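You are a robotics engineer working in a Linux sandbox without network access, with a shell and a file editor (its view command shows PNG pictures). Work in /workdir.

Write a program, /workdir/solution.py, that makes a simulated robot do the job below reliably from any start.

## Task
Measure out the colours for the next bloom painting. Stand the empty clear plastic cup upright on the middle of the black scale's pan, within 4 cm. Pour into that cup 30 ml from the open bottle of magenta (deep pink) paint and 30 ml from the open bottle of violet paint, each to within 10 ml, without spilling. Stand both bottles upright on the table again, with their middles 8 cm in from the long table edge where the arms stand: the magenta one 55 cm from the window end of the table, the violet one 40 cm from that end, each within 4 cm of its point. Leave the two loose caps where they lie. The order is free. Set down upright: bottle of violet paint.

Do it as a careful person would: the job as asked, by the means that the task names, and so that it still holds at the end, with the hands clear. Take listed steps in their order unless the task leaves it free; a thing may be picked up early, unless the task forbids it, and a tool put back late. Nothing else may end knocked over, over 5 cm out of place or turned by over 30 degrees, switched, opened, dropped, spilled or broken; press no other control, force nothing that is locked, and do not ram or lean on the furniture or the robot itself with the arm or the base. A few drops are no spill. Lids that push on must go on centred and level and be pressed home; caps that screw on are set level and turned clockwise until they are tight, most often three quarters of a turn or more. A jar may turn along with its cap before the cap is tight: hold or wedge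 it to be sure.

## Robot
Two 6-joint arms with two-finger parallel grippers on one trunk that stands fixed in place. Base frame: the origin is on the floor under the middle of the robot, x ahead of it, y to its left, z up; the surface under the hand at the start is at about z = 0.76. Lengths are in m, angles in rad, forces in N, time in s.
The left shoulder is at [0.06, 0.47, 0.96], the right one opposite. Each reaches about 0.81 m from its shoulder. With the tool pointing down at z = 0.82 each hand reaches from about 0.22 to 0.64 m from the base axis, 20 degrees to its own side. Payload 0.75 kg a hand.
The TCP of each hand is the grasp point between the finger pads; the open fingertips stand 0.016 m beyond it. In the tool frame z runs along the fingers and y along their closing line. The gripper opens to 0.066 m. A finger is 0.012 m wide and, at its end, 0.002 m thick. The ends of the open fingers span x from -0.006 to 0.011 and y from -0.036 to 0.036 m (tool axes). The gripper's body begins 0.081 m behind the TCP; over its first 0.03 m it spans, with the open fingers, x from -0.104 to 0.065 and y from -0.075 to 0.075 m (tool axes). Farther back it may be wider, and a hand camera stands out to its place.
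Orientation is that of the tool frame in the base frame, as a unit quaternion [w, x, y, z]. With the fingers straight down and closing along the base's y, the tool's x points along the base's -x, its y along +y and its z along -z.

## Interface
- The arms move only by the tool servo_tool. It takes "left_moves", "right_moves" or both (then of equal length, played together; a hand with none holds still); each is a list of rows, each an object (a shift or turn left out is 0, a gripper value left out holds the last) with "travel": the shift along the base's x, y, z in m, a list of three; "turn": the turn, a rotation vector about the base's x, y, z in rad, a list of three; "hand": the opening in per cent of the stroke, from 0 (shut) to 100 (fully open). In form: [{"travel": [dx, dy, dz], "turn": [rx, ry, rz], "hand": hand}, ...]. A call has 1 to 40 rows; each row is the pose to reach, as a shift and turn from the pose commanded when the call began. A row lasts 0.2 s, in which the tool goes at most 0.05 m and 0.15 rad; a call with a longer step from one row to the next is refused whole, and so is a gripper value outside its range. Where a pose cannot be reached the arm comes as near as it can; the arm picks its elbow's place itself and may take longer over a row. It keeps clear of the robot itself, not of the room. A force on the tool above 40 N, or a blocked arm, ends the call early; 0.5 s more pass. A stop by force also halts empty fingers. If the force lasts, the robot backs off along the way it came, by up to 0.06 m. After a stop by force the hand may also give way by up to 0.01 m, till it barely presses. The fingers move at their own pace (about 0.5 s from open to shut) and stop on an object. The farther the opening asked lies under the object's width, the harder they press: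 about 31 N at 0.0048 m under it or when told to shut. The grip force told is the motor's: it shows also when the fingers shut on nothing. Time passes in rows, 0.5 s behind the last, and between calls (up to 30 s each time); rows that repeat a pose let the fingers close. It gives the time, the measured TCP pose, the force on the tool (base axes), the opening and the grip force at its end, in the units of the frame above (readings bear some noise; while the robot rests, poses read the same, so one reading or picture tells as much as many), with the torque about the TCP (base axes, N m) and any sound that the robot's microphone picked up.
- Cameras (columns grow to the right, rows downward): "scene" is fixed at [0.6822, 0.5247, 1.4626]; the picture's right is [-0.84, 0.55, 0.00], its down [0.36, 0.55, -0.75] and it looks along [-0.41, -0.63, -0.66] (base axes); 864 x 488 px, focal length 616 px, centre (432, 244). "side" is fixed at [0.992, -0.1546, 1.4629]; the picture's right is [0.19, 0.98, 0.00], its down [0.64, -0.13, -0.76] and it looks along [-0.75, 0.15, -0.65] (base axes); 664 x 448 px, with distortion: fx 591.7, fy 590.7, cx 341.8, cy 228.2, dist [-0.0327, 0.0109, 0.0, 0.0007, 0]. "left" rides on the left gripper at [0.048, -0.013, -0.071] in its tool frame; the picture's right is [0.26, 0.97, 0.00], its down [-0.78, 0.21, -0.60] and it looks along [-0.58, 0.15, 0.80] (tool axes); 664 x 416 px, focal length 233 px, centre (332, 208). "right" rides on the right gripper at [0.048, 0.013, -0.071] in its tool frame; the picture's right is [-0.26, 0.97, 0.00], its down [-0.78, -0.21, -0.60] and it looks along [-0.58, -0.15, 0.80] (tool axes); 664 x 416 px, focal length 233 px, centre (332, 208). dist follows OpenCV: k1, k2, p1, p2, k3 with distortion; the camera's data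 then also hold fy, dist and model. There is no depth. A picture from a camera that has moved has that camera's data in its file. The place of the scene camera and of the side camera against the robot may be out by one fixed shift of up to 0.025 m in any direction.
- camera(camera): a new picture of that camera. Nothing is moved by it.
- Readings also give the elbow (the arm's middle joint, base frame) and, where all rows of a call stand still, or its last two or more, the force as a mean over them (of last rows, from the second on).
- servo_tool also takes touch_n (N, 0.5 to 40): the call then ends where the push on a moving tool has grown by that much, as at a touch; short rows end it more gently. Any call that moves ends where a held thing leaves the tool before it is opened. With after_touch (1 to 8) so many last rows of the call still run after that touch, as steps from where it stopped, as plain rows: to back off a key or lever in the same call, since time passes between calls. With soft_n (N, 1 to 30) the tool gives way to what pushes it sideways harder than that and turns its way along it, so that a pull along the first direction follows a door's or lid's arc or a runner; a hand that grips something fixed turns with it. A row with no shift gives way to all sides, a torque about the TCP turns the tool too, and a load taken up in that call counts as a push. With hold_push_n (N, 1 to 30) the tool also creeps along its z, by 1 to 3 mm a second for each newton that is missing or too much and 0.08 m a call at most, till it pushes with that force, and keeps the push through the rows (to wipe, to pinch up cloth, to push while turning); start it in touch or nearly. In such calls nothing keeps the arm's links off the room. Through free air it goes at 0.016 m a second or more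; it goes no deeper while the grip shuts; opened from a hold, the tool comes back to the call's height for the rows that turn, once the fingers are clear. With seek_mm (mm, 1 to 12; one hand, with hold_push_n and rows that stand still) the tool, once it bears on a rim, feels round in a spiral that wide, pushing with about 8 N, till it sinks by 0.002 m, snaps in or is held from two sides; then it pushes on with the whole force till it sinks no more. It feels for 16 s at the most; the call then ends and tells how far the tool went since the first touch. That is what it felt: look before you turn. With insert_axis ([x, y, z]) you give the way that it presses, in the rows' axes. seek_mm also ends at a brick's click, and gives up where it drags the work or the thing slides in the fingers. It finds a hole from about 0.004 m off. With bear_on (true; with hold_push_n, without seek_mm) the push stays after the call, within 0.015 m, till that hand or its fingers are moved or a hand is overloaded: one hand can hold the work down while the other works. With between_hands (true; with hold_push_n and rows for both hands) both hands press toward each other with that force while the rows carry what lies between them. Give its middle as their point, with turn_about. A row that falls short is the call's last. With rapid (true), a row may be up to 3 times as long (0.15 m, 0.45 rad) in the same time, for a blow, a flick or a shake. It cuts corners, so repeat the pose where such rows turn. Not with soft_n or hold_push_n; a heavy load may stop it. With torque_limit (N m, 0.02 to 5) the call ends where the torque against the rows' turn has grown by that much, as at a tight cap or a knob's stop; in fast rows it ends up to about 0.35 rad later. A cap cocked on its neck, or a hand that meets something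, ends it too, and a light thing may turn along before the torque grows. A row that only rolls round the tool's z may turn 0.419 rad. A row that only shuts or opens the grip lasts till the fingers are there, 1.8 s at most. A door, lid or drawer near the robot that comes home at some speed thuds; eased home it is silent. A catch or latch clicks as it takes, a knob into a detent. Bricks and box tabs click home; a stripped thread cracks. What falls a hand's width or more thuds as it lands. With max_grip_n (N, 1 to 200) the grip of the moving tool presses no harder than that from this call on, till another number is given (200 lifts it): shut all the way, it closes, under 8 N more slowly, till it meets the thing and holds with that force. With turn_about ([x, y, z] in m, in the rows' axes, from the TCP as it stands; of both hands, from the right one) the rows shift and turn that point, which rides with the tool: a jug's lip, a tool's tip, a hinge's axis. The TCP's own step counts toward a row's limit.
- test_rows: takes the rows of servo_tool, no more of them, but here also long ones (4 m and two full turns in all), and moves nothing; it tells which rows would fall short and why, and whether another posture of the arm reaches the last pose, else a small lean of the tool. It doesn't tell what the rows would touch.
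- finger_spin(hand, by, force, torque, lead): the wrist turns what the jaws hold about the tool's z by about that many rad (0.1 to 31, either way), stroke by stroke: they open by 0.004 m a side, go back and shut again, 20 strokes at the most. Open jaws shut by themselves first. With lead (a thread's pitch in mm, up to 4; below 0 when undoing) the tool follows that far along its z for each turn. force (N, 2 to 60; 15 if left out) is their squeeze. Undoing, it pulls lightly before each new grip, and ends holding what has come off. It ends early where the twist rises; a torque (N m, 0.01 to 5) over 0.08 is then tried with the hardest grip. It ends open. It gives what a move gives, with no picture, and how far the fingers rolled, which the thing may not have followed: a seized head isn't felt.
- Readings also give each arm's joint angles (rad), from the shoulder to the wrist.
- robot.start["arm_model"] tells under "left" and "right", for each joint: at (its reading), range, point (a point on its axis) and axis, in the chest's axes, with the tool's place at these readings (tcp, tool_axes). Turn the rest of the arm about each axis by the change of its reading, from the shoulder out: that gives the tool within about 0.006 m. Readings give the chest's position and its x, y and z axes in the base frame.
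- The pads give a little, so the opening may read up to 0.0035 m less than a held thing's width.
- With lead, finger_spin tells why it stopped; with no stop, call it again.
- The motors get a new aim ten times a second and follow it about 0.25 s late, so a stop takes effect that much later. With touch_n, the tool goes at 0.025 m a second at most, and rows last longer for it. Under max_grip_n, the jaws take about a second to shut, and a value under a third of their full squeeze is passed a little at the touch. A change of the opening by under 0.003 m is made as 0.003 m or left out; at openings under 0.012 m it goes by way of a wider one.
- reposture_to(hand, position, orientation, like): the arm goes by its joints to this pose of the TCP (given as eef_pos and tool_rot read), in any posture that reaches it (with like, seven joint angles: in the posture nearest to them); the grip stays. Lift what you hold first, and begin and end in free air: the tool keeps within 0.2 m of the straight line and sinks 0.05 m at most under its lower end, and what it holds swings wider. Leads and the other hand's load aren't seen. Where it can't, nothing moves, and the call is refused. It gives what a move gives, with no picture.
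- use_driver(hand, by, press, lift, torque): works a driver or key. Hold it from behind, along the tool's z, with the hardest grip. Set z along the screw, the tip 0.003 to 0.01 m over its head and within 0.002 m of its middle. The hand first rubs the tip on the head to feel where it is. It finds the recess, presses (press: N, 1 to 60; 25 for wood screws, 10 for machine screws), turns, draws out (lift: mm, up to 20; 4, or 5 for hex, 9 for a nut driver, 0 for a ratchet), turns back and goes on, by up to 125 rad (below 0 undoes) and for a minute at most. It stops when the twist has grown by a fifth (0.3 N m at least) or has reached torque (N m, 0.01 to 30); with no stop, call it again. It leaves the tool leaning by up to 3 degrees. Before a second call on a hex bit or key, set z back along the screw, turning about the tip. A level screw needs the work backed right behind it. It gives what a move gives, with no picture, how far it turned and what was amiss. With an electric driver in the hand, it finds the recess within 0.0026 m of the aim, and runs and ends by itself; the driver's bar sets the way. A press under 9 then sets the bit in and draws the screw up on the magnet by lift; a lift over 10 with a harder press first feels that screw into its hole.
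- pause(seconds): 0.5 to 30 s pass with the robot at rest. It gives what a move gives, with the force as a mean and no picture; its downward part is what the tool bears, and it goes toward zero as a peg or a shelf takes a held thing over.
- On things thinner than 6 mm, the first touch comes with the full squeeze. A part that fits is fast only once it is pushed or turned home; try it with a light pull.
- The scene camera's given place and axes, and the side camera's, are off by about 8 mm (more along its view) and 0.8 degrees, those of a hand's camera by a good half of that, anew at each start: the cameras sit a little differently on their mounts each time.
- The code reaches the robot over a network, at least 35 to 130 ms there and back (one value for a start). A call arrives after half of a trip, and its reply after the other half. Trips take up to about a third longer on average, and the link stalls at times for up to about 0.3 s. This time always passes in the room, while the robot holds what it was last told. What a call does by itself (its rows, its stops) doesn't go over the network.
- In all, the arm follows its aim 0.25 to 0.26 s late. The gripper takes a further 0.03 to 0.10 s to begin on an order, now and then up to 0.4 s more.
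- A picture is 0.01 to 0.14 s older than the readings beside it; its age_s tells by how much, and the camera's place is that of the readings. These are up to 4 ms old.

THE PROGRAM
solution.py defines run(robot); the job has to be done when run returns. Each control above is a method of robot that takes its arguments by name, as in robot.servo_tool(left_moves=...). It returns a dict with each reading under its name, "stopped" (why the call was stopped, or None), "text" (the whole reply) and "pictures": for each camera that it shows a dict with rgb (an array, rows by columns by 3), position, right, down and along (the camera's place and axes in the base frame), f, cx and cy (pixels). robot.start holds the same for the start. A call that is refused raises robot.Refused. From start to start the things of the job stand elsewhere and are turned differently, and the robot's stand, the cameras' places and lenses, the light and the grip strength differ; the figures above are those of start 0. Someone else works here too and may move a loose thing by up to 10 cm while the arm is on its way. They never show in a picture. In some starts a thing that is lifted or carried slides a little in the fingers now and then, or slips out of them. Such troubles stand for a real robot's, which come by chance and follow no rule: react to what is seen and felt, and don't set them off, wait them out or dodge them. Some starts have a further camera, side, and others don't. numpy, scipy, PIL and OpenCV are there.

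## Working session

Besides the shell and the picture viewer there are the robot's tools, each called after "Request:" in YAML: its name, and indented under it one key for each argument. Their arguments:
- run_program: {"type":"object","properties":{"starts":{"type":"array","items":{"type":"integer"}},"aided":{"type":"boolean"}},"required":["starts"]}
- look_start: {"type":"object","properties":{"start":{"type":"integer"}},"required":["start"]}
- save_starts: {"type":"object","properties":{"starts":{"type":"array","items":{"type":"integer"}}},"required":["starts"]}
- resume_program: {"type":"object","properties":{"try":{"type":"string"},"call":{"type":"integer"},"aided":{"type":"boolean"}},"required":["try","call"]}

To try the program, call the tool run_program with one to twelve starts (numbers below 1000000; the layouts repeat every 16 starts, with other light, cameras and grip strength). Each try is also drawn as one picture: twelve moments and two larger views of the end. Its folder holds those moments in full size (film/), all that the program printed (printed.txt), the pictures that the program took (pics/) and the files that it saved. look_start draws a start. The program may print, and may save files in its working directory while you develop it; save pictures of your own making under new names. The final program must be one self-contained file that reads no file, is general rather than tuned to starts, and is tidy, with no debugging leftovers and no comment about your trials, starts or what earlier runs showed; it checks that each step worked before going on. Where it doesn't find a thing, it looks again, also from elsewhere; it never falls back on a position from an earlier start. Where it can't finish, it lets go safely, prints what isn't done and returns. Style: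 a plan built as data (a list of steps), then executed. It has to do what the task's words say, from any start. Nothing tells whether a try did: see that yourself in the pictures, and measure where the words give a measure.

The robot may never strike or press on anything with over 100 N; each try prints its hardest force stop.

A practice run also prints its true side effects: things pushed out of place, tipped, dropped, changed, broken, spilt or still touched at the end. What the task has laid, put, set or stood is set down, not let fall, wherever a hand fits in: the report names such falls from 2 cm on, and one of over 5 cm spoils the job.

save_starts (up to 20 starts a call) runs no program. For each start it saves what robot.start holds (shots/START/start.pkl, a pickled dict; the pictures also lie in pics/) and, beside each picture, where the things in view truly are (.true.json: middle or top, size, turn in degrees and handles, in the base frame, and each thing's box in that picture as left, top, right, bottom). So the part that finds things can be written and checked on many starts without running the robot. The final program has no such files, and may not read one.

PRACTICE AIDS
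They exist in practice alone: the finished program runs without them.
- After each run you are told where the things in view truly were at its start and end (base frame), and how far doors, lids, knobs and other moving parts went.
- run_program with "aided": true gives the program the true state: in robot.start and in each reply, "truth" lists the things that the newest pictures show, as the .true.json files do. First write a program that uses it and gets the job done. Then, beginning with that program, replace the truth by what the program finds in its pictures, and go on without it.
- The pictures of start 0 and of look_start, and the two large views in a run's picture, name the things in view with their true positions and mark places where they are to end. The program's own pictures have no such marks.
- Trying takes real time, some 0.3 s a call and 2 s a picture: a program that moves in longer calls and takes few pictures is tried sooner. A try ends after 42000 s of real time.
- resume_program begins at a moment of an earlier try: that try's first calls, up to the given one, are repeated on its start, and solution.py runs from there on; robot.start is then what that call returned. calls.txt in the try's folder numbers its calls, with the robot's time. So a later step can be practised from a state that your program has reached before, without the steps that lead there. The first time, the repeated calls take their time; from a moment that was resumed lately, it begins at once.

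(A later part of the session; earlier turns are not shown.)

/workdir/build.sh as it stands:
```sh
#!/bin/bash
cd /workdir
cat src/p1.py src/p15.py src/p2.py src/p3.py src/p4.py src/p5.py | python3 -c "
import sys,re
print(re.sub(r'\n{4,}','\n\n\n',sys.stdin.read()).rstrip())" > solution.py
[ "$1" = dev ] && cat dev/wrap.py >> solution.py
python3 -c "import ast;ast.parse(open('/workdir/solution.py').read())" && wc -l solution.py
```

```bash
cd /workdir && cat src/p5.py
```

```text
# ---------------------------------------------------------------- the steps

# Holds are tool poses in the thing's frame, each with a cost. Bend is the side to which the wrist is bent.
# The hand looks from each standoff, and from the last it must be lined up to within slack before it closes in.
Grip = namedtuple("Grip", "holds bend opening force widths standoffs slack lift")
CUP_WALL = Pose(np.array([0.032, 0, 0.055]), about(1, math.radians(8)) @ pointing(math.pi / 2, math.pi / 2))
CUP_GRIP = Grip([(CUP_WALL, 0), (Pose(CUP_WALL.p, CUP_WALL.R @ about(2, math.pi)), 0)],
                1, 60, 10, (0.0012, 0.012), (0.1, 0.07, 0.045), (0.01, 0.008, 0.014), 0.085)
BOTTLE_GRIP = Grip([(Pose(np.array([0, 0, 0.07]), pointing(0, math.radians(pitch))), cost) for pitch, cost in ((26, 0), (34, 0.5), (42, 2))],
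                   -1, 100, 200, (0.04, 0.056), (0.095, 0.07, 0.045), (0.008, 0.004, 0.008), 0.09)
GRIPS = {"cup": CUP_GRIP, **{paint: BOTTLE_GRIP for paint in PAINTS}}
IN_FINGERS = {"cup": 0.4, **{paint: 0.22 for paint in PAINTS}}      # least score of a thing between the fingers
HIGHEST_HOLD, NECK_WIDTHS = 0.088, (0.015, 0.04)     # of a bottle: over its foot, and where it has sunk to its shoulder or neck
ROUNDS = 12
OVER_BOTTLES = BOTTLE_HEIGHT + 0.05
SPINS = np.radians(np.arange(0, 360, 7.5))
LOOKOUTS = [(0.28, 0.21, 1.1, 88), (0.3, 0.34, 1.08, 80), (0.34, 0.13, 1.1, 75)]      # x, y to the arm's own side, z, pitch

MOUTH = np.array([0, 0, BOTTLE_HEIGHT])
MOUTH_OVER_RIM, MOUTH_SHORT = 0.055, 0.006           # where the mouth of a level bottle is held, from the middle of the rim
POISED, FIRST_TILT, LAST_TILT = np.radians([45, 66, 118])
ROLL_STEP, ROLL_BACK = math.radians(1.7), 0.39


def spun(pose, spins):
    """The pose turned about the vertical through its own origin by each of the angles."""
    return Pose(np.broadcast_to(pose.p, np.shape(spins) + (3,)), about(2, spins) @ pose.R)


def backed(pose, distance):
    return Pose(pose.p - distance * pose.R[..., 2], pose.R)


def rolled(pose, angle):
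    return Pose(pose.p, pose.R @ about(2, angle))


def righted(pose):
    """The least turn that brings the pose's z upright, applied to its axes."""
    axis = np.cross(pose.R[:, 2], UP)
    return turn(unit(axis) * math.atan2(np.linalg.norm(axis), pose.R[2, 2])) @ pose.R


def holds_load(arm):
    return arm.load is not None and GRIPS[arm.load].widths[0] < arm.opening < GRIPS[arm.load].widths[1]


def tilt_of(pose):
    return math.acos(np.clip(pose.R[2, 2], -1, 1))


class Job:
    """What is known and done so far, and the steps that a plan can name."""

    def __init__(self, robot):
        self.robot, self.readings = robot, dict(robot.start)
        self.arms = {hand: Arm(robot, hand, self.readings) for hand in SIDE}
        self.eyes = Eyes(robot, self.arms)
        self.where = self.eyes.where
        self.poured, self.weight_before = dict.fromkeys(PAINTS, 0), {}
        self.taken_from, self.lookout = {}, 0

    def room(self, arm, without=(), floor=CLUTTER):
        """What an arm has to keep clear of."""
        sizes = {"cup": (CUP_RIM, CUP_HEIGHT), **{paint: (BOTTLE_RADIUS, BOTTLE_HEIGHT) for paint in PAINTS}}
        posts = [[*self.where[name].p[:2], radius, self.where[name].p[2] + height] for name, (radius, height) in sizes.items()
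                 if name in self.where and name not in without and not self.eyes.is_held(name)]
        other = self.other(arm)
        spheres = other.spheres()
        if other.load:
            spheres = np.vstack([spheres, moved_spheres(chain(other.pose, other.grasp), LOAD_SPHERES[other.load])])
        wall = self.eyes.corner.p[1] + 0.04 if self.eyes.corner else -1.0
        return Room(TABLE_Z + floor, wall, np.vstack([ROBOT_POSTS] + posts), spheres)

    def other(self, arm):
        return self.arms["left" if arm.hand == "right" else "right"]

    def holder(self, name):
        return next(arm for arm in self.arms.values() if arm.load == name)

    def travel(self, arm, target, opening):
        if arm.load:
            raise Trouble(f"the {arm.hand} hand still holds the {arm.load}")
        for joints in swing_way(arm, target, self.room(arm)):
            arm.swing(joints, opening)

    def retire(self, arm):
        x, y, z, pitch = LOOKOUTS[self.lookout % len(LOOKOUTS)]
        target = backward(arm.hand, Pose(np.array([x, -SIDE[arm.hand] * y, z]), pointing(0, math.radians(pitch))), 1)
        if np.abs(arm.joints - target).max() > 0.1 or arm.opening < 0.9 * FULL_OPENING:
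            self.travel(arm, target, 100)

    def goal(self, name):
        """Where a thing is to stand; a bottle leaves a finger's breadth to the scale."""
        if name == "cup":
            return standing(*placed(self.where["scale"], PAN))
        spot = placed(self.eyes.corner, [FROM_EDGE, FROM_END[name], 0])
        spots = spot + grid(ticks(0.015, 0.003), ticks(0.015, 0.003), [0])
        crowding = [max(self.eyes.inside_scale(standing(*p)) + BOTTLE_RADIUS + 0.03, 0) for p in spots]
        return standing(*spots[np.argmin(2 * np.array(crowding) + np.linalg.norm(spots - spot, axis=1))])

    def in_place(self, name):
        return np.linalg.norm((self.where[name].p - self.goal(name).p)[:2]) < PLACE_TOLERANCE

    # Looking round

    def survey(self):
        """Finds the things and the table's corner, from other lookouts if need be."""
        names = missing = ["scale", "magenta", "violet", "cup", "edge"]
        if not self.eyes.mount:
            for hand in SIDE:
                self.eyes.view(hand)
        for _ in LOOKOUTS:
            for arm in self.arms.values():
                self.retire(arm)
            views = [self.eyes.view(camera) for camera in self.eyes.fixed + list(SIDE)]
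            unseen = self.eyes.locate(names, views, witnesses=1)
            missing = [name for name in missing if name in unseen]
            if not self.eyes.corner and "edge" not in unseen and "scale" not in unseen:
                self.eyes.measure_table(views)
            if self.eyes.corner and set(missing) <= {"edge"}:
                return
            self.lookout += 1
        raise Trouble("cannot see the " + (", ".join(missing) or "window end of the table"))

    def glance(self):
        """Notes where the standing things are now, and gives the names of those that were not seen."""
        return self.eyes.locate([name for name in ("scale", *LOOSE) if not self.eyes.is_held(name)], self.onlookers())

    def onlookers(self):
        return [self.eyes.view(camera) for camera in self.eyes.fixed + [hand for hand, arm in self.arms.items() if not arm.load]]

    # Taking and setting down

    def stances(self, arm, name, place, hold, spins):
        """The strain of having the hand on a thing at this place, backed off from it and lifted, for each spin."""
        grip = GRIPS[name]
        at = chain(spun(place, spins), hold)
        poses = [at, backed(at, grip.standoffs[0] / 2), backed(at, grip.standoffs[0]), shifted(at, UP * grip.lift)]
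        room = self.room(arm, [name], LOW_THINGS if name != "cup" else 0)._replace(spheres=np.zeros((0, 4)))
        opening = FULL_OPENING * grip.opening / 100
        return np.mean([strain(margins(arm.hand, backward(arm.hand, pose, grip.bend), room, opening)) for pose in poses], axis=0)

    def choose_hold(self, name):
        """The arm and the hold with which a thing is best taken, and later set down."""
        choices = []
        for arm in self.arms.values():
            for hold, cost in GRIPS[name].holds:
                taking = self.stances(arm, name, self.where[name], hold, SPINS)
                setting = self.stances(arm, name, self.goal(name), hold, SPINS)
                joints = [backward(arm.hand, chain(spun(place, SPINS), hold), GRIPS[name].bend) for place in (self.where[name], self.goal(name))]
                turning = np.nan_to_num(np.abs(joints[0][:, None] - joints[1])[..., 3:].sum(-1))
                costs = cost + taking + (setting + 0.2 * turning).min(1) + 0.1 * np.nan_to_num(np.abs(joints[0][:, 3::2]).sum(1))
                choices.append((costs.min(), arm, chain(standing(0, 0, 0, SPINS[costs.argmin()]), hold)))
        cost, arm, hold = min(choices, key=lambda choice: choice[0])
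        if cost >= 25:
            raise Trouble(f"no hand can get at the {name}")
        return arm, hold

    def pick(self, name):
        self.glance()
        grip, (arm, hold) = GRIPS[name], self.choose_hold(name)
        self.retire(self.other(arm))
        self.travel(arm, backward(arm.hand, backed(chain(self.where[name], hold), grip.standoffs[0]), grip.bend), grip.opening)
        self.close_in(arm, name, hold)
        arm.load, self.taken_from[name] = name, self.where[name]
        arm.grip(0, grip.force)
        self.check_hold(arm)
        arm.line(shifted(arm.pose, UP * grip.lift))
        self.check_firm(arm)

    def close_in(self, arm, name, hold):
        """Brings the open fingers round a thing, steering by the hand's own camera."""
        grip, thing = GRIPS[name], self.where[name]
        for standoff, nearer in zip(grip.standoffs, grip.standoffs[1:] + (0,)):
            for _ in range(5):
                seen = self.eyes.seen_ahead(arm, name, thing)
                if seen is None:
                    del self.where[name]
                    raise Trouble(f"the {name} is not where it was")
                thing = chain(arm.pose, seen)
                if (np.abs(backed(chain(seen, hold), standoff).p) < (0.025 if nearer else grip.slack)).all():
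                    break
                arm.reach(backed(chain(thing, hold), standoff))
            else:
                raise Trouble(f"the hand does not line up with the {name}")
            arm.reach(backed(chain(thing, hold), nearer))
        score, grasp = between_fingers(self.eyes.view(arm.hand), name, inverse(hold), 0.012)
        if score < IN_FINGERS[name]:
            raise Trouble(f"the {name} is not between the fingers")
        aside = (grasp.p - inverse(hold).p) * [0, 1, 0]
        if abs(aside[1]) > grip.slack[1]:
            arm.reach(shifted(arm.pose, arm.pose.R @ aside))
        arm.grasp = arm.first_grasp = shifted(grasp, -aside)

    def check_hold(self, arm):
        """Makes sure that the load is still held, and notes how it lies between the fingers now."""
        if not holds_load(arm):
            raise Trouble(f"the {arm.load} is not held")
        view = self.eyes.view(arm.hand)
        score, grasp = between_fingers(view, arm.load, arm.first_grasp, 0.004)
        if score >= IN_FINGERS[arm.load]:
            arm.grasp = grasp
        return view

    def check_firm(self, arm):
        """Makes sure that the load has not slid so far that another slide would lose it."""
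        self.check_hold(arm)
        if arm.load in PAINTS and inverse(arm.grasp).p[2] > HIGHEST_HOLD:
            raise Trouble(f"the {arm.load} has slid in the fingers")

    def sight_load(self, arm, names=()):
        """The load's true pose, and which of the names are not to be seen."""
        own, views = self.check_hold(arm), self.onlookers()
        if arm.load == "cup":
            unseen = self.eyes.locate(["scale"], [own] + views)
            self.where["cup"] = chain(self.eyes.true_tool(own), arm.grasp)
        else:
            self.where[arm.load] = chain(arm.pose, arm.grasp)
            unseen = self.eyes.locate(["scale", *names, arm.load], views)
        return self.where[arm.load], unseen

    @staticmethod
    def shift_load(arm, now, wanted):
        """Moves the hand so that its load, now truly at one pose, comes to the other."""
        arm.reach(chain(chain(wanted, inverse(now)), arm.pose))

    def place(self, name):
        self.set_down(self.holder(name), lambda: self.goal(name))

    def set_down(self, arm, spot):
        """Stands the load on the place that spot gives; it is asked anew after every look."""
        name, grip, hold = arm.load, GRIPS[arm.load], inverse(arm.grasp)
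        self.glance()
        self.retire(self.other(arm))
        costs = self.stances(arm, name, spot(), hold, SPINS)
        targets = chain(spun(shifted(spot(), UP * grip.lift), SPINS), hold)
        costs += 0.2 * np.nan_to_num(np.abs(backward(arm.hand, targets, grip.bend) - arm.joints)[:, 3:].sum(1))
        if costs.min() >= 25 or not self.eyes.has_room(name, spot()):
            raise Trouble(f"there is no room to set the {name} down")
        arm.follow(carry_way(arm, Pose(targets.p[costs.argmin()], targets.R[costs.argmin()]), self.room(arm)), 0.6)
        now, _ = self.sight_load(arm)
        for _ in range(3):
            self.shift_load(arm, now, Pose(spot().p + UP * 0.028, righted(now)))
            now, _ = self.sight_load(arm)
            if np.linalg.norm((now.p - spot().p)[:2]) < 0.009 and tilt_of(now) < (0.07 if name in PAINTS else 0.15):
                break
        arm.touch_down(now.p[2] - spot().p[2])
        self.where[name] = standing(*now.p[:2], spot().p[2])
        self.release(arm)

    @staticmethod
    def release(arm):
        grip, arm.load = GRIPS[arm.load], None
        arm.grip(grip.opening)
        arm.line(backed(arm.pose, grip.standoffs[0]))

    def recover(self):
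        """Frees the hands after a step has failed: a load is set down, an empty hand draws back and rises."""
        self.lookout += 1
        for arm in self.arms.values():
            with contextlib.suppress(Trouble):
                arm.call(self.robot.pause, seconds=0.5)
                if holds_load(arm):
                    self.unload(arm)
                elif arm.load or arm.pose.p[2] < TABLE_Z + OVER_BOTTLES:
                    if arm.load in PAINTS and NECK_WIDTHS[0] < arm.opening <= NECK_WIDTHS[1]:
                        arm.touch_down(arm.pose.p[2] - TABLE_Z - BOTTLE_HEIGHT)
                    arm.grip(GRIPS[arm.load].opening if arm.load else 100 * arm.opening / FULL_OPENING)
                    arm.load = None
                    arm.line(backed(arm.pose, 0.06))
                    arm.line(shifted(arm.pose, UP * max(TABLE_Z + OVER_BOTTLES - arm.pose.p[2], 0)))

    def unload(self, arm):
        """Sets a load down at its goal or where it was taken from, at the nearer of the two if it can."""
        name = arm.load
        near, far = sorted([lambda: self.goal(name), lambda: self.taken_from[name]], key=lambda spot: np.linalg.norm(spot().p - arm.pose.p))
        arm.line(shifted(arm.pose, UP * 0.02))
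        try:
            self.set_down(arm, near)
        except Trouble:
            if not holds_load(arm):
                raise
            self.set_down(arm, far)

    def give_up(self):
        """Stands any load on what is under it and takes the hands away."""
        for arm in self.arms.values():
            with contextlib.suppress(Trouble):
                now = chain(arm.pose, arm.grasp) if holds_load(arm) else None
                if now and self.eyes.has_room(arm.load, now):
                    self.shift_load(arm, now, Pose(now.p, righted(now)))
                    arm.touch_down(now.p[2] - self.eyes.settled(arm.load, now).p[2])
                    self.release(arm)
                self.retire(arm)

    # Pouring

    def pouring_pose(self, grasp, axes, roll):
        """The tool's pose, before it rolls, from which that roll brings the mouth over the cup."""
        level = axes @ about(2, roll)
        way = unit((level @ grasp.R[:, 2]) * [1, 1, 0])
        mouth = self.where["cup"].p + UP * (CUP_HEIGHT + MOUTH_OVER_RIM) - MOUTH_SHORT * way
        return Pose(mouth - level @ placed(grasp, MOUTH), axes)

    @staticmethod
    def roll_for(grasp, axes, sense, tilt):
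        """The roll from these axes, in that sense, at which the bottle is tipped that far."""
        rolls = sense * np.radians(np.arange(0, 150))
        return np.interp(tilt, np.maximum.accumulate(np.arccos((axes @ about(2, rolls) @ grasp.R)[:, 2, 2])), rolls)

    def choose_pour(self, arm):
        """The axes and the sense of roll for the pour, and the joint angles from which the other hand watches."""
        room, choices = self.room(arm, floor=LOW_THINGS)._replace(spheres=np.zeros((0, 4))), []
        for yaw, pitch, sense in grid(SPINS, np.radians([10, 17]), [-1, 1]):
            axes = pointing(yaw, pitch)
            rolls = self.roll_for(arm.grasp, axes, sense, np.array([POISED, FIRST_TILT, math.pi / 2, LAST_TILT]))
            joints = backward(arm.hand, rolled(self.pouring_pose(arm.grasp, axes, rolls[2]), rolls), -1)
            if np.abs(np.diff(joints, axis=0)).max() < 1:
                cost = strain(margins(arm.hand, joints, room, arm.opening)).mean() + (sense == SIDE[arm.hand])
                choices.append((cost + 0.1 * np.abs(joints[0] - arm.joints)[3:].sum(), axes, sense, joints))
        for cost, axes, sense, joints in sorted(choices, key=lambda choice: choice[0])[:8]:
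            watch = self.choose_watch(arm, joints) if cost < 25 else None
            if watch is not None:
                return axes, sense, watch
        raise Trouble(f"there is no way to pour the {arm.load} and watch the scale")

    def choose_watch(self, pourer, postures):
        """Joint angles at which the other hand's camera sees the display, the cup and the bottle."""
        arm, scale, random, count = self.other(pourer), self.where["scale"], np.random.default_rng(self.lookout), 12000
        bottles = chain(forward(pourer.hand, postures), pourer.grasp)
        level = Pose(bottles.p[2], bottles.R[2])
        display = placed(scale, DISPLAY + grid([-0.013, 0.013], [-0.031, 0.031], [0]))
        cup = placed(self.where["cup"], rings([(CUP_FOOT, 0), (CUP_RIM, CUP_HEIGHT)])[::12])
        bottle = placed(level, [[0, 0, z] for z in (BOTTLE_HEIGHT, 0.13, 0.11, 0.04, 0.01)])
        points = np.vstack([display, cup, bottle, placed(scale, grid([-0.1, 0.1], [-0.08, 0.08], [PAN[2]]))])
        weights = np.repeat([2, 0.5, 1, 0.4], [4, 6, 5, 4])

        focus = (display.mean(0) + 2 * bottle[0]) / 3
        bearing, rise, reach, twist = random.uniform([0, 0.35, 0.2, 0], [2 * math.pi, 1.2, 0.36, 2 * math.pi], (count, 4)).T
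        toward = about(2, bearing) @ about(1, rise) @ WRIST_TO_TOOL @ about(2, twist)
        axes = toward @ about(0, random.uniform(-0.7, -0.1, count)) @ about(1, random.uniform(-0.6, 0.6, count))
        camera = Pose(focus - reach[:, None] * toward[..., 2], axes)
        mount = self.eyes.camera_in_tool(arm.hand)
        joints = backward(arm.hand, chain(camera, inverse(mount)), 1)

        lens = View(arm.hand, self.robot.start["pictures"][arm.hand])
        lens.pose = standing(0, 0, 0)
        pixels = lens.project((points - camera.p[:, None]) @ camera.R)
        clear = np.minimum(pixels, lens.size - pixels).min(-1)
        for hull in both_fingers(FINGER_HULL, 0):
            clear = np.minimum(clear, -depth_inside(convex_outline(lens.project(placed(inverse(mount), hull))), pixels))
        fair = np.flatnonzero((clear[:, :4].min(1) > 25) & (joints > JOINT_LOW).all(1) & (joints < JOINT_HIGH).all(1))
        eyes, joints, clear = camera.p[fair], joints[fair], clear[fair]

        hands = arm_spheres(pourer.hand, postures[[0, 2]], pourer.opening).reshape(-1, 4)
        loads = moved_spheres(bottles, LOAD_SPHERES[pourer.load]).reshape(-1, 4)
        standers = [moved_spheres(self.where[name], LOAD_SPHERES[name]) for name in PAINTS if name != pourer.load]
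        open_view = sight_gaps(eyes, points, np.vstack([hands[len(hands) // 2:]] + standers))
        open_view[:, :4] = sight_gaps(eyes, display, np.vstack([hands, loads, moved_spheres(self.where["cup"], LOAD_SPHERES["cup"])] + standers))
        unseen = (1 - np.clip(clear / 40, 0, 1) * np.clip(open_view / 0.02 + 0.2, 0, 1)) @ weights
        sight = eyes - display.mean(0)
        coarseness = (sight ** 2).sum(1) / np.maximum(sight[:, 2], 0.01)
        room = self.room(arm)._replace(spheres=np.vstack([hands, loads]) + [0, 0, 0, 0.02])
        costs = unseen + 6 * coarseness + strain(margins(arm.hand, joints, room, 0)) + 0.15 * np.abs(joints - arm.joints).sum(1)
        costs += 100 * (open_view[:, :4].min(1) < 0.008)
        return joints[costs.argmin()] if costs.min(initial=100) < 100 else None

    def pour(self, name):
        arm = self.holder(name)
        self.check_cup()
        axes, sense, watch = self.choose_pour(arm)
        self.travel(self.other(arm), watch, 0)
        self.check_cup()
        self.check_firm(arm)

        def stance(tilt):
            pose = self.pouring_pose(arm.grasp, axes, self.roll_for(arm.grasp, axes, sense, math.pi / 2))
            return rolled(pose, self.roll_for(arm.grasp, axes, sense, tilt))

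        arm.follow(carry_way(arm, shifted(stance(POISED), UP * 0.03), self.room(arm)), 0.6)
        poised = arm.pose
        try:
            for tries in range(6):
                now, unseen = self.sight_load(arm, ["cup"])
                if unseen or not self.in_place("cup"):
                    raise Trouble("cannot see the bottle over the cup on the pan")
                wanted = chain(stance(FIRST_TILT), arm.grasp)
                if np.linalg.norm(placed(wanted, MOUTH) - placed(now, MOUTH)) < 0.007 + 0.001 * tries:
                    return self.dose(arm, sense, tilt_of(now))
                self.shift_load(arm, now, wanted)
            raise Trouble("the bottle does not come to rest over the cup")
        finally:
            if holds_load(arm):
                arm.line(poised)

    def check_cup(self):
        if {"scale", "cup"} & set(self.glance()) or not self.in_place("cup"):
            raise Trouble("the cup is not on the middle of the pan")

    def dose(self, arm, sense, tilt):
        """Lets paint run till the scale shows the dose, and tops up if it settles short of that."""
        paint, gauge = arm.load, Gauge(self.eyes, self.eyes.fixed + [self.other(arm).hand])
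        grams = gauge.steady_grams()
        before = self.weight_before.setdefault(paint, grams)
        for _ in range(3):
            self.poured[paint] = grams - before
            if self.is_dosed(paint) or tilt > LAST_TILT - ROLL_BACK:
                break
            try:
                tilt = self.trickle(arm, sense, tilt, gauge, [grams], before + DOSE) - ROLL_BACK
            finally:
                arm.roll(-sense * ROLL_BACK)
            arm.call(self.robot.pause, seconds=2)
            grams = gauge.steady_grams()
        self.poured[paint] = grams - before
        if not self.is_dosed(paint):
            raise Trouble(f"only {self.poured[paint]} g of {paint} came out")

    @staticmethod
    def trickle(arm, sense, tilt, gauge, weights, target):
        """Tips the bottle a step farther whenever the flow flags, till the paint under way will make up the target."""
        since_step = 0
        while weights[-1] + min(weights[-1] - weights[-5:][0], 5) < target:
            patience = 8 if weights[-1] > weights[0] else 1
            if since_step >= patience and weights[-1] - weights[-patience] < 2:
                if tilt > LAST_TILT or weights[-1] >= target - 3:
                    break
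                arm.roll(sense * ROLL_STEP)
                tilt, since_step = tilt + ROLL_STEP, 0
            weights.append(gauge.grams())
            since_step += 1
            if weights[-1] < weights[0] - 4 or not holds_load(arm):
                raise Trouble("the cup or the bottle is gone")
        return tilt

    def is_dosed(self, paint):
        return self.poured[paint] >= DOSE - SHORTFALL


# ------------------------------------------------------------------ the plan

def make_plan(job):
    """The steps that are still to be done."""
    plan = []
    if not job.in_place("cup"):
        plan += [("pick", "cup"), ("place", "cup")]
    for paint in PAINTS:
        if not job.is_dosed(paint):
            plan += [("pick", paint), ("pour", paint), ("place", paint)]
        elif not job.in_place(paint):
            plan += [("pick", paint), ("place", paint)]
    return plan


def run(robot):
    job, plan = Job(robot), [("find", "things")]
    for _ in range(ROUNDS):
        try:
            job.survey()
            plan = make_plan(job)
            if not plan:
                print("Done:", ", ".join(f"{grams} g of {paint}" for paint, grams in job.poured.items()), "in the cup.")
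                return
            while plan:
                action, name = plan[0]
                getattr(job, action)(name)
                plan.pop(0)
        except Trouble as trouble:
            print(f"Trouble: {trouble}.")
            job.recover()
    job.give_up()
    print("Not done:", ", ".join(f"{action} the {name}" for action, name in plan) or "the last check")
```

```bash
cd /workdir && export OMP_NUM_THREADS=1 OPENBLAS_NUM_THREADS=1 && cat dev/resume.py && cat dev/wrap.py && cat dev/ev.py && sed -n 55,75p runs/015_start13/calls.txt | cut -c1-200
```

```text
# python3 dev/resume.py RUN:START CALL 'first action code'  -> dev build that goes on from that call
exec(open('/workdir/dev/common.py').read())
import re,subprocess
r=Run(sys.argv[1]); N=int(sys.argv[2]); ms=[n for n in sorted(r.meta) if n<=N]; m=r.meta[ms[-1]]
L=lambda p:None if p is None else [np.asarray(p[0]).tolist(),np.asarray(p[1]).tolist()]
st=dict(where={k:L(p) for k,p in m['where'].items()},held={h:(a,L(g)) for h,(a,g) in m['held'].items()},trued={},cit={})
for n in ms:
    c=r.file[n].split('_')[-1][:-4]; q=r.meta[n]
    if c in SIDE: st['cit'][c]=L(chain(inverse(Pose(*q['tool'])),Pose(*q['pose'])))
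    else: st['trued'][c]=L(q['pose'])
c=re.search(r'corner \(array\(\[(.*?)\]\), (.*?)\)',open(r.dir+'/dev.txt').read()); st['corner']=L(standing(*eval(c[1]),math.radians(float(c[2]))))
subprocess.run(['/workdir/build.sh','dev'])
open('/workdir/solution.py','a').write(f'''
_ST = {st!r}
_P = lambda p: p and Pose(np.array(p[0]), np.array(p[1]))
_init, _survey = Job.__init__, Job.survey
def _restore(job, robot):
    start = dict(robot.pause(seconds=0.5)); start['pictures'] = {{}}
    for c in [*_ST['trued'], *SIDE]: start['pictures'].update(robot.camera(camera=c)['pictures'])
    robot.start = start; _init(job, robot); e = job.eyes
    e.where.update({{k: _P(p) for k, p in _ST['where'].items()}}); e.trued = {{k: _P(p) for k, p in _ST['trued'].items()}}; e.corner = _P(_ST['corner'])
    for h, a in job.arms.items():
        a.load, a.grasp = _ST['held'][h][0], _P(_ST['held'][h][1]); a.first_grasp = a.grasp
        e.mount[h] = chain(inverse(a.pose), View(h, start['pictures'][h]).pose); e.mount_errors[h] = [_P(_ST['cit'][h]).p - e.mount[h].p] * 8
        if a.load: job.taken_from[a.load] = e.where[a.load]
def _first(job):
    Job.survey = _survey; left, right = job.arms['left'], job.arms['right']
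    {sys.argv[3]}
    job.survey()
Job.__init__, Job.survey = _restore, _first
''')


# ======================= DEV ONLY =======================
import pickle, time as _time, traceback
np.set_printoptions(suppress=True, linewidth=200, precision=3)
_OUT = open('dev.txt', 'w'); _print = print
def print(*a):
    _print(*a, file=_OUT, flush=True)
    if isinstance(a[0], str) and a[0].startswith(('Trouble', 'Done', 'Not done', 'end', 'Trace', 'flow')): _print(f"#{_S['n']}", *a)
_N = {'cup': 'mixing cup', 'scale': 'paint scale', 'violet': 'bottle of violet paint', 'magenta': 'bottle of magenta paint'}
_TRUTH, _LOG, _S = {}, [], {'t': 0, 'n': 0}
def _true(name):
    t = _TRUTH.get(_N.get(name))
    return None if t is None else t
def _centre(name, pose):
    return placed(pose, [0, 0, {'cup': CUP_HEIGHT, 'scale': 0.018}.get(name, BOTTLE_HEIGHT) / 2])
def _err(name, pose):
    t = _true(name)
    if t is None: return f'{name} {_centre(name, pose).round(3)} t{math.degrees(tilt_of(pose)):.0f}'
    return f"{name} err{((_centre(name, pose) - t['centre']) * 1e3).round().astype(int)} t{math.degrees(tilt_of(pose)):.0f}/{t.get('tilt')}"
class _Robot:
    def __init__(s, r):
        s.r, s.start, s.Refused = r, r.start, r.Refused
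        for t in r.start.get('truth', []): _TRUTH[t['name']] = t
    def __getattr__(s, k):
        f = getattr(s.r, k)
        def g(**a):
            _S['n'] += 1
            c0 = _time.process_time(); reply = f(**a)
            for t in reply.get('truth') or []: _TRUTH[t['name']] = t
            _S['t'] = reply.get('time_s', _S['t'])
            _LOG.append((_S['n'], k, c0, {x: y for x, y in a.items() if 'moves' not in x}, {x: y for x, y in reply.items() if x not in ('pictures', 'text')}))
            if reply.get('stopped') or 'out of reach' in reply['text']: print('   !!', _S['n'], k, reply['text'][:300])
            return reply
        return g
def _hook(cls, name, after=None, before=None):
    f = getattr(cls, name)
    def g(*a, **k):
        if before: before(*a, **k)
        r = f(*a, **k)
        if after: after(r, *a, **k)
        return r
    setattr(cls, name, g)
for _m in ('survey', 'pick', 'place', 'pour'):
    _hook(Job, _m, before=lambda j, n=None, _m=_m: print(f"#{_S['n']} t={_S['t']:.0f} {_m} {n}"))
_hook(Eyes, 'locate', lambda r, e, names, views, *a, **k: print(f"  #{_S['n']} loc", '; '.join(_err(n, e.where[n]) for n in names if n not in r and n != 'edge'), 'UNSEEN ' + str(r) if r else ''))
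_hook(Eyes, 'measure_table', lambda r, e, v: print('  corner', e.corner and (e.corner.p.round(3), round(math.degrees(math.atan2(e.corner.R[1, 0], e.corner.R[0, 0])), 1))))
_hook(Eyes, 'seen_ahead', lambda r, e, a, n, x: print(f"  #{_S['n']} ahead", a.hand, n, r and ((r.p * 1e3).round().astype(int), _err(n, chain(a.pose, r)))))
_bf = between_fingers
def between_fingers(v, n, g, play):
    sc, p = _bf(v, n, g, play); d = chain(p, inverse(g)); t = _true(n) or {}
    print(f"  #{_S['n']} fingers {n} {sc:.2f}", (d.p * 1e3).round().astype(int), round(math.degrees(turn_vector(d.R)[1])), 'open', v.opening, t.get('foot_top_z'), t.get('tilt'))
    return sc, p
_tr = Job.trickle
def _trickle(arm, sense, tilt, gauge, weights, target):
    t0 = _S['t']; roll = arm.roll
    def r(a): roll(a); marks.append((len(weights), round(math.degrees(tilt + ROLL_STEP * (len(marks) + 1)))))
    marks = []; arm.roll = r
    try: return _tr(arm, sense, tilt, gauge, weights, target)
    finally:
        del arm.roll; k = next((i for i, w in enumerate(weights) if w > weights[0]), len(weights) - 1); m = dict(marks)
        print('  weights', gauge.camera, ' '.join((f'[{m[i]}]' if i in m else '') + str(w) for i, w in enumerate(weights) if i >= k - 1))
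Job.trickle = staticmethod(_trickle)
_rd = read_display
def read_display(v, s):
    m = _rd(v, s); _LOG.append((_S['n'], 'ocr', int(m.argmax()), float(m.max()), float(np.sort(m)[-2]))); return m
_hook(Gauge, 'steady_grams', lambda r, g: print(f"  #{_S['n']} steady", r, _LOG[-1][3:]))
_hook(Arm, 'follow', lambda r, a, path, *x, **k: _LOG.append((_S['n'], 'follow', a.hand, a.load, a.goal.copy(), a.order.copy(), a.joints, a.lead.copy(), a.trim.copy())))
_hook(Arm, 'reach', lambda r, a, t, *x, **k: print(f"  #{_S['n']} reach miss", ((a.pose.p - t.p) * 1e3).round().astype(int), round(math.degrees(distance_and_angle(a.pose, t)[1]), 1)))
_hook(Arm, 'touch_down', lambda r, a, h: print(f"  #{_S['n']} touched", round(h, 3), _true(a.load) and (_true(a.load)['foot_top_z'], _true(a.load)['tilt'])))
_hook(Eyes, 'view', lambda v, e, c: _LOG.append((_S['n'], 'view', c, dict(pose=tuple(v.pose), tool=v.tool and tuple(v.tool), blockers=v.blockers, covers=v.covers, where={k: tuple(p) for k, p in e.where.items()}, held={h: (a.load, a.grasp and tuple(a.grasp)) for h, a in e.arms.items()}))))
_run = run
def run(robot):
    try:
        _run(_Robot(robot))
    except Exception:
        print('Trace ' + traceback.format_exc()[-500:])
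    print(f"end #{_S['n']} t={_S['t']:.0f} cpu={_time.process_time():.0f}")
    pickle.dump(_LOG, open('log.pkl', 'wb'))
# true events in aided runs: jumps of standing things, in-hand slides
exec(open('/workdir/dev/common.py').read())
N={'cup': 'mixing cup', 'scale': 'paint scale', 'violet': 'bottle of violet paint', 'magenta': 'bottle of magenta paint'}
for k in sys.argv[1:]:
    r=Run(k); last={}; out=[]; held={}; rel={}; rd=None
    for n in sorted(r.reply):
        rep=r.reply[n]
        if 'left_opening' in rep: rd=rep
        if n in r.meta: held={a:h for h,(a,b) in r.meta[n]['held'].items() if a}
        if n not in r.meta: continue
        for t in rep.get('truth') or []:
            for nm,full in N.items():
                if t['name']!=full: continue
                c=np.array(t['centre'])
                if nm in held and rd:
                    q=placed(inverse(tool_pose(rd,held[nm])),c)
                    if nm in rel and np.linalg.norm(q-rel[nm])>0.012: out.append(f'#{n} {nm} inhand {((q-rel[nm])*1e3).round().astype(int)}')
                    rel[nm]=q; last.pop(nm,None)
                else:
                    rel.pop(nm,None)
                    if nm in last and np.linalg.norm(c-last[nm])>0.004: out.append(f'#{n} {nm} MOVED {((c-last[nm])*1e3).round().astype(int)}')
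                    last[nm]=c
    print(k,'; '.join(out))
55 58.2 s camera
56 60.1 s servo_tool
57 60.2 s camera
58 61.9 s servo_tool
59 62.0 s camera
60 63.9 s servo_tool
61 64.0 s camera
62 65.7 s servo_tool
63 65.8 s camera
64 68.3 s servo_tool
65 68.4 s camera
66 68.5 s camera
67 68.6 s camera
68 68.7 s camera
69 72.7 s servo_tool
70 72.8 s camera
71 73.0 s camera
72 73.1 s camera
73 73.3 s camera
74 77.5 s servo_tool
75 77.7 s camera
```

```bash
cd /workdir && export OMP_NUM_THREADS=1 OPENBLAS_NUM_THREADS=1 && grep -n "#5[0-9]\|#6[0-9]" runs/015_start13/dev.txt | cut -c1-170; python3 dev/ev.py 15:13; python3 dev/resume.py 15:13 65 'job.check_firm(right)'
```

```text
25:  #55 ahead right violet (array([ 53, -16, 127]), 'violet err[16 -4  7] t2/0')
26:  #56 reach miss [0 0 1] 0.6
27:  #57 ahead right violet (array([ 66,   1, 100]), 'violet err[13 -5  6] t2/0')
28:  #58 reach miss [-1 -1  1] 0.3
29:  #59 ahead right violet (array([65,  0, 76]), 'violet err[12 -6  5] t2/0')
30:  #60 reach miss [0 0 1] 0.1
31:  #61 fingers violet 0.55 [0 2 0] 0 open 0.0661 [0.76, 0.908] 0
32:  #63 fingers violet 0.51 [0 0 0] 0 open 0.0496 [0.76, 0.908] 0
33:  #65 fingers violet 0.26 [13  0  9] 3 open 0.0496 [0.821, 0.97] 1
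34:#65 t=68 pour violet
35:  #68 loc scale err[-2 -2  0] t0/0; magenta err[-2  1  0] t0/0; cup err[ 0 -1  0] t0/0 
15:13 #65 violet inhand [26 -2 15]; #161 violet inhand [15 -1  1]
1520 solution.py
```

Request:
resume_program:
  try: "015_start13"
  call: 64
  aided: true

```text
start 13: the program ran to its end; ended at 300 s after 402 calls; force stops 0; side effects: none; picture: runs/018_start13/film.png
truly, at the start (base frame, m): mixing cup middle [0.458, 0.366, 0.796], turned -82.0 degrees; paint scale pan top [0.386, 0.07, 0.778], turned -90.0 degrees; bottle of magenta paint middle [0.338, 0.257, 0.834], turned -94.0 degrees; front of the table top [0.39, -0.17, 0.76], turned -90.0 degrees; bottle of violet paint middle [0.384, -0.167, 0.834], turned -37.0 degrees; paint scale tare button middle [0.282, 0.015, 0.779], slid to -0.0 (shut 0.0, open 0.002); paint scale middle [0.368, 0.07, 0.769], turned -90.0 degrees; lid middle [0.35, 0.4, 0.769], turned -90.0 degrees; lid middle [0.35, -0.35, 0.769], turned -90.0 degrees; spirit level middle [0.493, -0.31, 0.786], turned -90.0 degrees
truly, at the end (base frame, m): mixing cup middle [0.393, 0.066, 0.814], turned -140.0 degrees; paint scale pan top [0.386, 0.07, 0.778], turned -90.0 degrees; bottle of magenta paint middle [0.334, -0.089, 0.834], turned 180.0 degrees; front of the table top [0.39, -0.17, 0.76], turned -90.0 degrees; bottle of violet paint middle [0.337, -0.23, 0.834], turned -29.0 degrees; lid middle [0.35, -0.35, 0.769], turned -90.0 degrees; lid middle [0.35, 0.4, 0.769], turned -90.0 degrees; spirit level middle [0.493, -0.31, 0.786], turned -90.0 degrees; paint scale middle [0.368, 0.07, 0.769], turned -90.0 degrees; paint scale tare button middle [0.282, 0.015, 0.779],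 slid to -0.0 (shut 0.0, open 0.002)
truly, parts that move: paint scale tare button slides from 0 (shut) to 2 (open) mm: -0 at the start, -0 to -0 on the way, -0 at the end; paint tray turns from 0 (shut) to 360 (open) degrees: 0 at the start, 0 to 0 on the way, 0 at the end; dial turns from 0 (shut) to 355 (open) degrees: 0 at the start, 0 to 0 on the way, 0 at the end; medium pump slides from 0 (shut) to 13 (open) mm: -0 at the start, -0 to -0 on the way, -0 at the end
#6 Trouble: the violet has slid in the fingers.
#402 Done: 34 g of violet, 34 g of magenta in the cup.
#402 end #402 t=300 cpu=17
```

```bash
cd /workdir && head -60 runs/018_start13/dev.txt | cut -c1-170
```

```text
  #6 fingers violet 0.53 [27  0 14] 1 open 0.0496 [0.822, 0.971] 1
Trouble: the violet has slid in the fingers.
  #12 loc scale err[-2 -2  0] t0/0; magenta err[-3  0  0] t0/0; cup err[-1 -1  0] t0/0 
  #16 fingers violet 0.56 [28  0 16] 0 open 0.0496 [0.85, 1.001] 3
  #19 loc scale err[ 0 -3  0] t0/0; violet err[ 2 -6  1] t4/3 
  #22 reach miss [ 0 -1  7] 1.0
  #23 fingers violet 0.57 [28  0 16] 0 open 0.0496 [0.794, 0.943] 0
  #26 loc scale err[ 0 -3  0] t0/0; violet err[ 1 -6 -1] t1/0 
  #33 touched 0.034 ([0.76, 0.909], 1)
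#35 t=96 survey None
  #43 loc scale err[-3 -2  0] t0/0; magenta err[-3  1  0] t0/0; violet err[ 0 -5  0] t0/0; cup err[-1 -1  0] t0/0 
#43 t=103 pick violet
  #47 loc scale err[-2 -2  0] t0/0; violet err[ 0 -5  0] t0/0; magenta err[-3  1  0] t0/0; cup err[-1 -1  0] t0/0 
  #51 ahead right violet (array([ 49, -20, 127]), 'violet err[17 -4  7] t2/0')
  #52 reach miss [-1  0 -2] 0.5
  #53 ahead right violet (array([ 63,   1, 100]), 'violet err[13 -4  6] t2/0')
  #54 reach miss [-1  0 -1] 0.5
  #55 ahead right violet (array([64, -1, 75]), 'violet err[12 -6  5] t2/0')
  #56 reach miss [-1  1  1] 0.2
  #57 fingers violet 0.61 [-2  0  1] 0 open 0.0655 [0.76, 0.908] 0
  #59 fingers violet 0.57 [-2 -2  0] 0 open 0.0496 [0.76, 0.909] 1
  #61 fingers violet 0.58 [-3 -3  0] 0 open 0.0496 [0.849, 0.997] 0
#61 t=122 pour violet
  #64 loc scale err[-3 -2  0] t0/0; magenta err[-3  1  0] t0/0; cup err[-1 -1  0] t0/0 
  #68 loc scale err[-3 -1  0] t0/0; magenta err[-3  1  0] t0/0; cup err[-1  0  0] t0/0 
  #69 fingers violet 0.58 [-2 -3  0] 0 open 0.0496 [0.851, 0.999] 0
  #71 fingers violet 0.47 [-4 -3  0] -3 open 0.0496 [0.855, 1.008] 43
  #74 loc scale err[-1 -2  0] t0/0; cup err[ 2 -2  0] t0/0; violet err[ 1 -2  1] t43/43 
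  #75 reach miss [0 0 2] 0.3
  #76 fingers violet 0.58 [-6 -4  1] 0 open 0.0496 [0.854, 0.969] 65
  #79 loc scale err[ 1 -2  0] t0/0; cup err[ 3 -2  0] t0/0; violet err[ 2 -2  1] t66/65 
  #85 steady 7 (0.9660414457321167, 0.9053531885147095)
  weights left [93]7 [95]8 8 9 10 10 11 11 12 12 13 13 14 14 15 15 16 16 16 17 17 18 18 18 19 19 19 20 20 20 20 21 21 21 21 [97]23 24 24 24 25 25 25 26 26 26 26 27 27 27 
  #198 steady 41 (0.9411935806274414, 0.8628506660461426)
#199 t=172 place violet
  #202 loc scale err[ 6 -2  0] t0/0; magenta err[-1  0  0] t0/0; cup err[7 1 0] t0/0 
  #205 fingers violet 0.82 [12  0  2] 0 open 0.0496 [0.827, 0.98] 4
  #208 loc scale err[ 1 -2  0] t0/0; violet err[ 1 -7  1] t4/4 
  #209 reach miss [0 0 0] 0.2
  #210 fingers violet 0.82 [12  0  2] -1 open 0.0496 [0.787, 0.936] 1
  #213 loc scale err[ 0 -2  0] t0/0; violet err[ 0 -7 -1] t1/1 
  #220 touched 0.027 ([0.76, 0.908], 0)
#222 t=196 pick magenta
  #226 loc scale err[-1 -2  0] t0/0; violet err[ 1 -7  0] t0/0; magenta err[-2  0  0] t0/0; cup err[ 0 -1  0] t0/0 
  #233 ahead left magenta (array([ 55,  -1, 107]), 'magenta err[-11 -12  14] t1/0')
  #234 reach miss [-1  3  0] 0.6
  #235 ahead left magenta (array([65, -3, 98]), 'magenta err[-11 -12  14] t1/0')
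  #236 reach miss [0 1 1] 0.4
  #237 ahead left magenta (array([65, -2, 75]), 'magenta err[-12 -14  13] t1/0')
  #238 reach miss [ 0  1 -1] 0.6
  #239 fingers magenta 0.79 [-6 -1  1] -3 open 0.0658 [0.76, 0.908] 0
  #241 fingers magenta 0.56 [-3 -4  1] 0 open 0.0501 [0.76, 0.908] 0
  #243 fingers magenta 0.58 [-4 -4  3] 4 open 0.0498 [0.847, 0.998] 2
#243 t=222 pour magenta
  #246 loc scale err[-2 -2  0] t0/0; violet err[ 1 -7  0] t0/0; cup err[ 0 -1  0] t0/0 
  #250 loc scale err[-1 -2  0] t0/0; violet err[ 2 -7  0] t0/0; cup err[ 1 -2 -1] t0/0 
  #251 fingers magenta 0.58 [-4 -4  3] 4 open 0.0498 [0.849, 1.0] 3
  #253 fingers magenta 0.56 [-1 -4  3] 1 open 0.0498 [0.858, 1.017] 42
  #256 loc scale err[ 2 -2  0] t0/0; cup err[ 3 -1  0] t0/0; magenta err[ 2 -2  1] t44/42 
  #257 reach miss [-2 -1  2] 0.5
```

View /workdir/runs/018_start13/film.png

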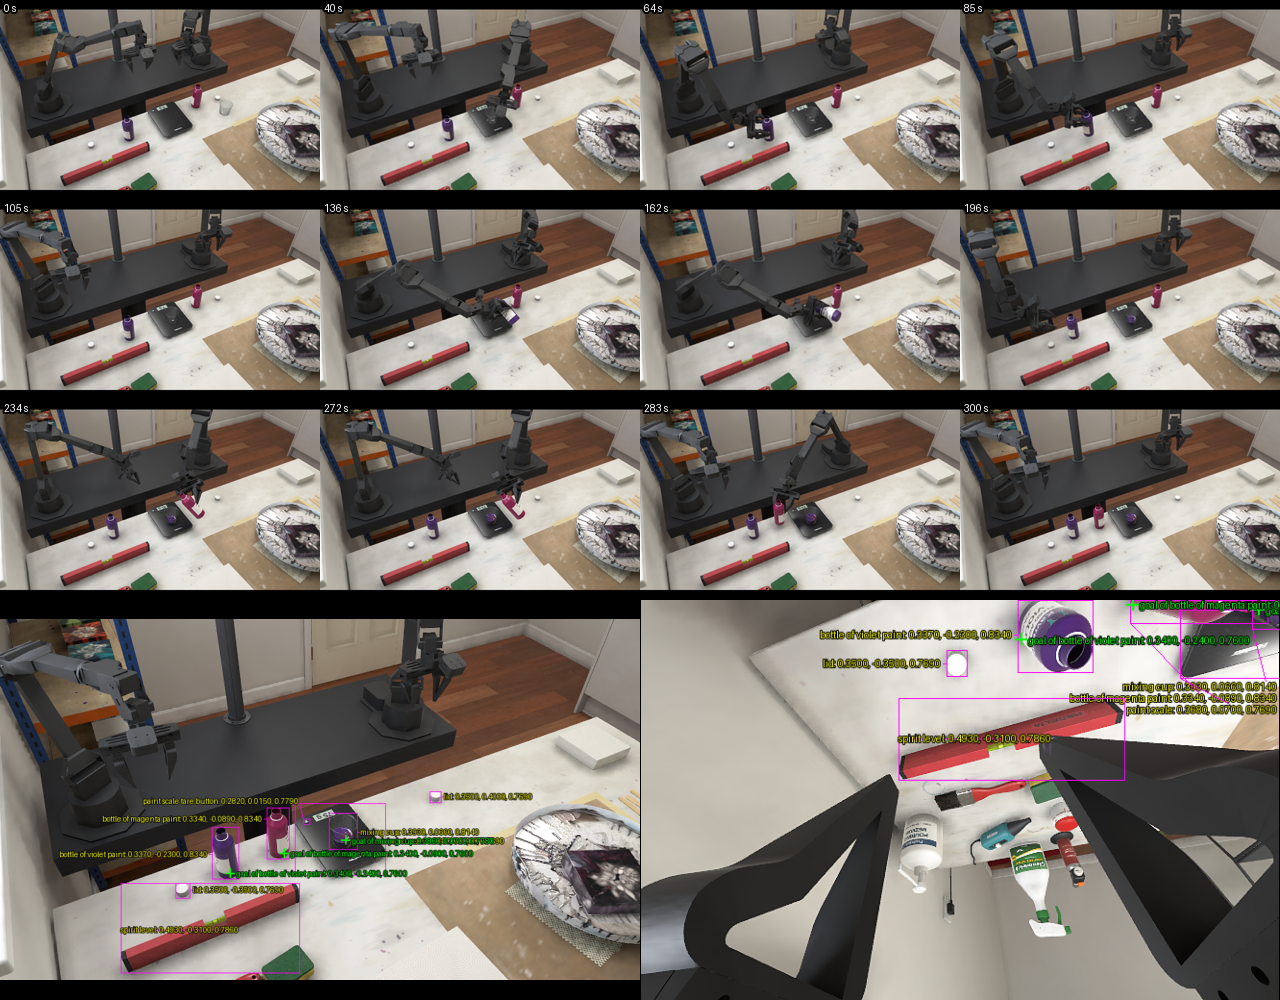

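```bash
cd /workdir && cp -r src /tmp/src_backup_ctx5 && ./build.sh && awk '{l=length($0); if(l>120)a++; if(l>130)b++; if(l>140)c++} END{print a,b,c}' solution.py && awk 'length($0)>128 {print FILENAME":"FNR": "length($0)}' src/*.py | tr '\n' ' '; which black ruff flake8 pyflakes; python3 -c "import pyflakes" 
```

```text
1441 solution.py
48 15 5
src/p15.py:18: 137 src/p15.py:82: 135 src/p2.py:182: 129 src/p2.py:312: 133 src/p2.py:315: 130 src/p2.py:318: 135 src/p3.py:33: 132 src/p3.py:100: 136 src/p3.py:112: 131 src/p3.py:125: 141 src/p4.py:107: 133 src/p4.py:146: 145 src/p4.py:193: 133 src/p4.py:208: 130 src/p5.py:11: 141 src/p5.py:133: 129 src/p5.py:144: 129 src/p5.py:153: 145 src/p5.py:155: 129 src/p5.py:279: 140 src/p5.py:362: 145 which: no black in (/usr/local/sbin:/usr/local/bin:/usr/sbin:/usr/bin:/sbin:/bin)
which: no ruff in (/usr/local/sbin:/usr/local/bin:/usr/sbin:/usr/bin:/sbin:/bin)
which: no flake8 in (/usr/local/sbin:/usr/local/bin:/usr/sbin:/usr/bin:/sbin:/bin)
which: no pyflakes in (/usr/local/sbin:/usr/local/bin:/usr/sbin:/usr/bin:/sbin:/bin)
Traceback (most recent call last):
  File "<string>", line 1, in <module>
    import pyflakes
ModuleNotFoundError: No module named 'pyflakes'
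```

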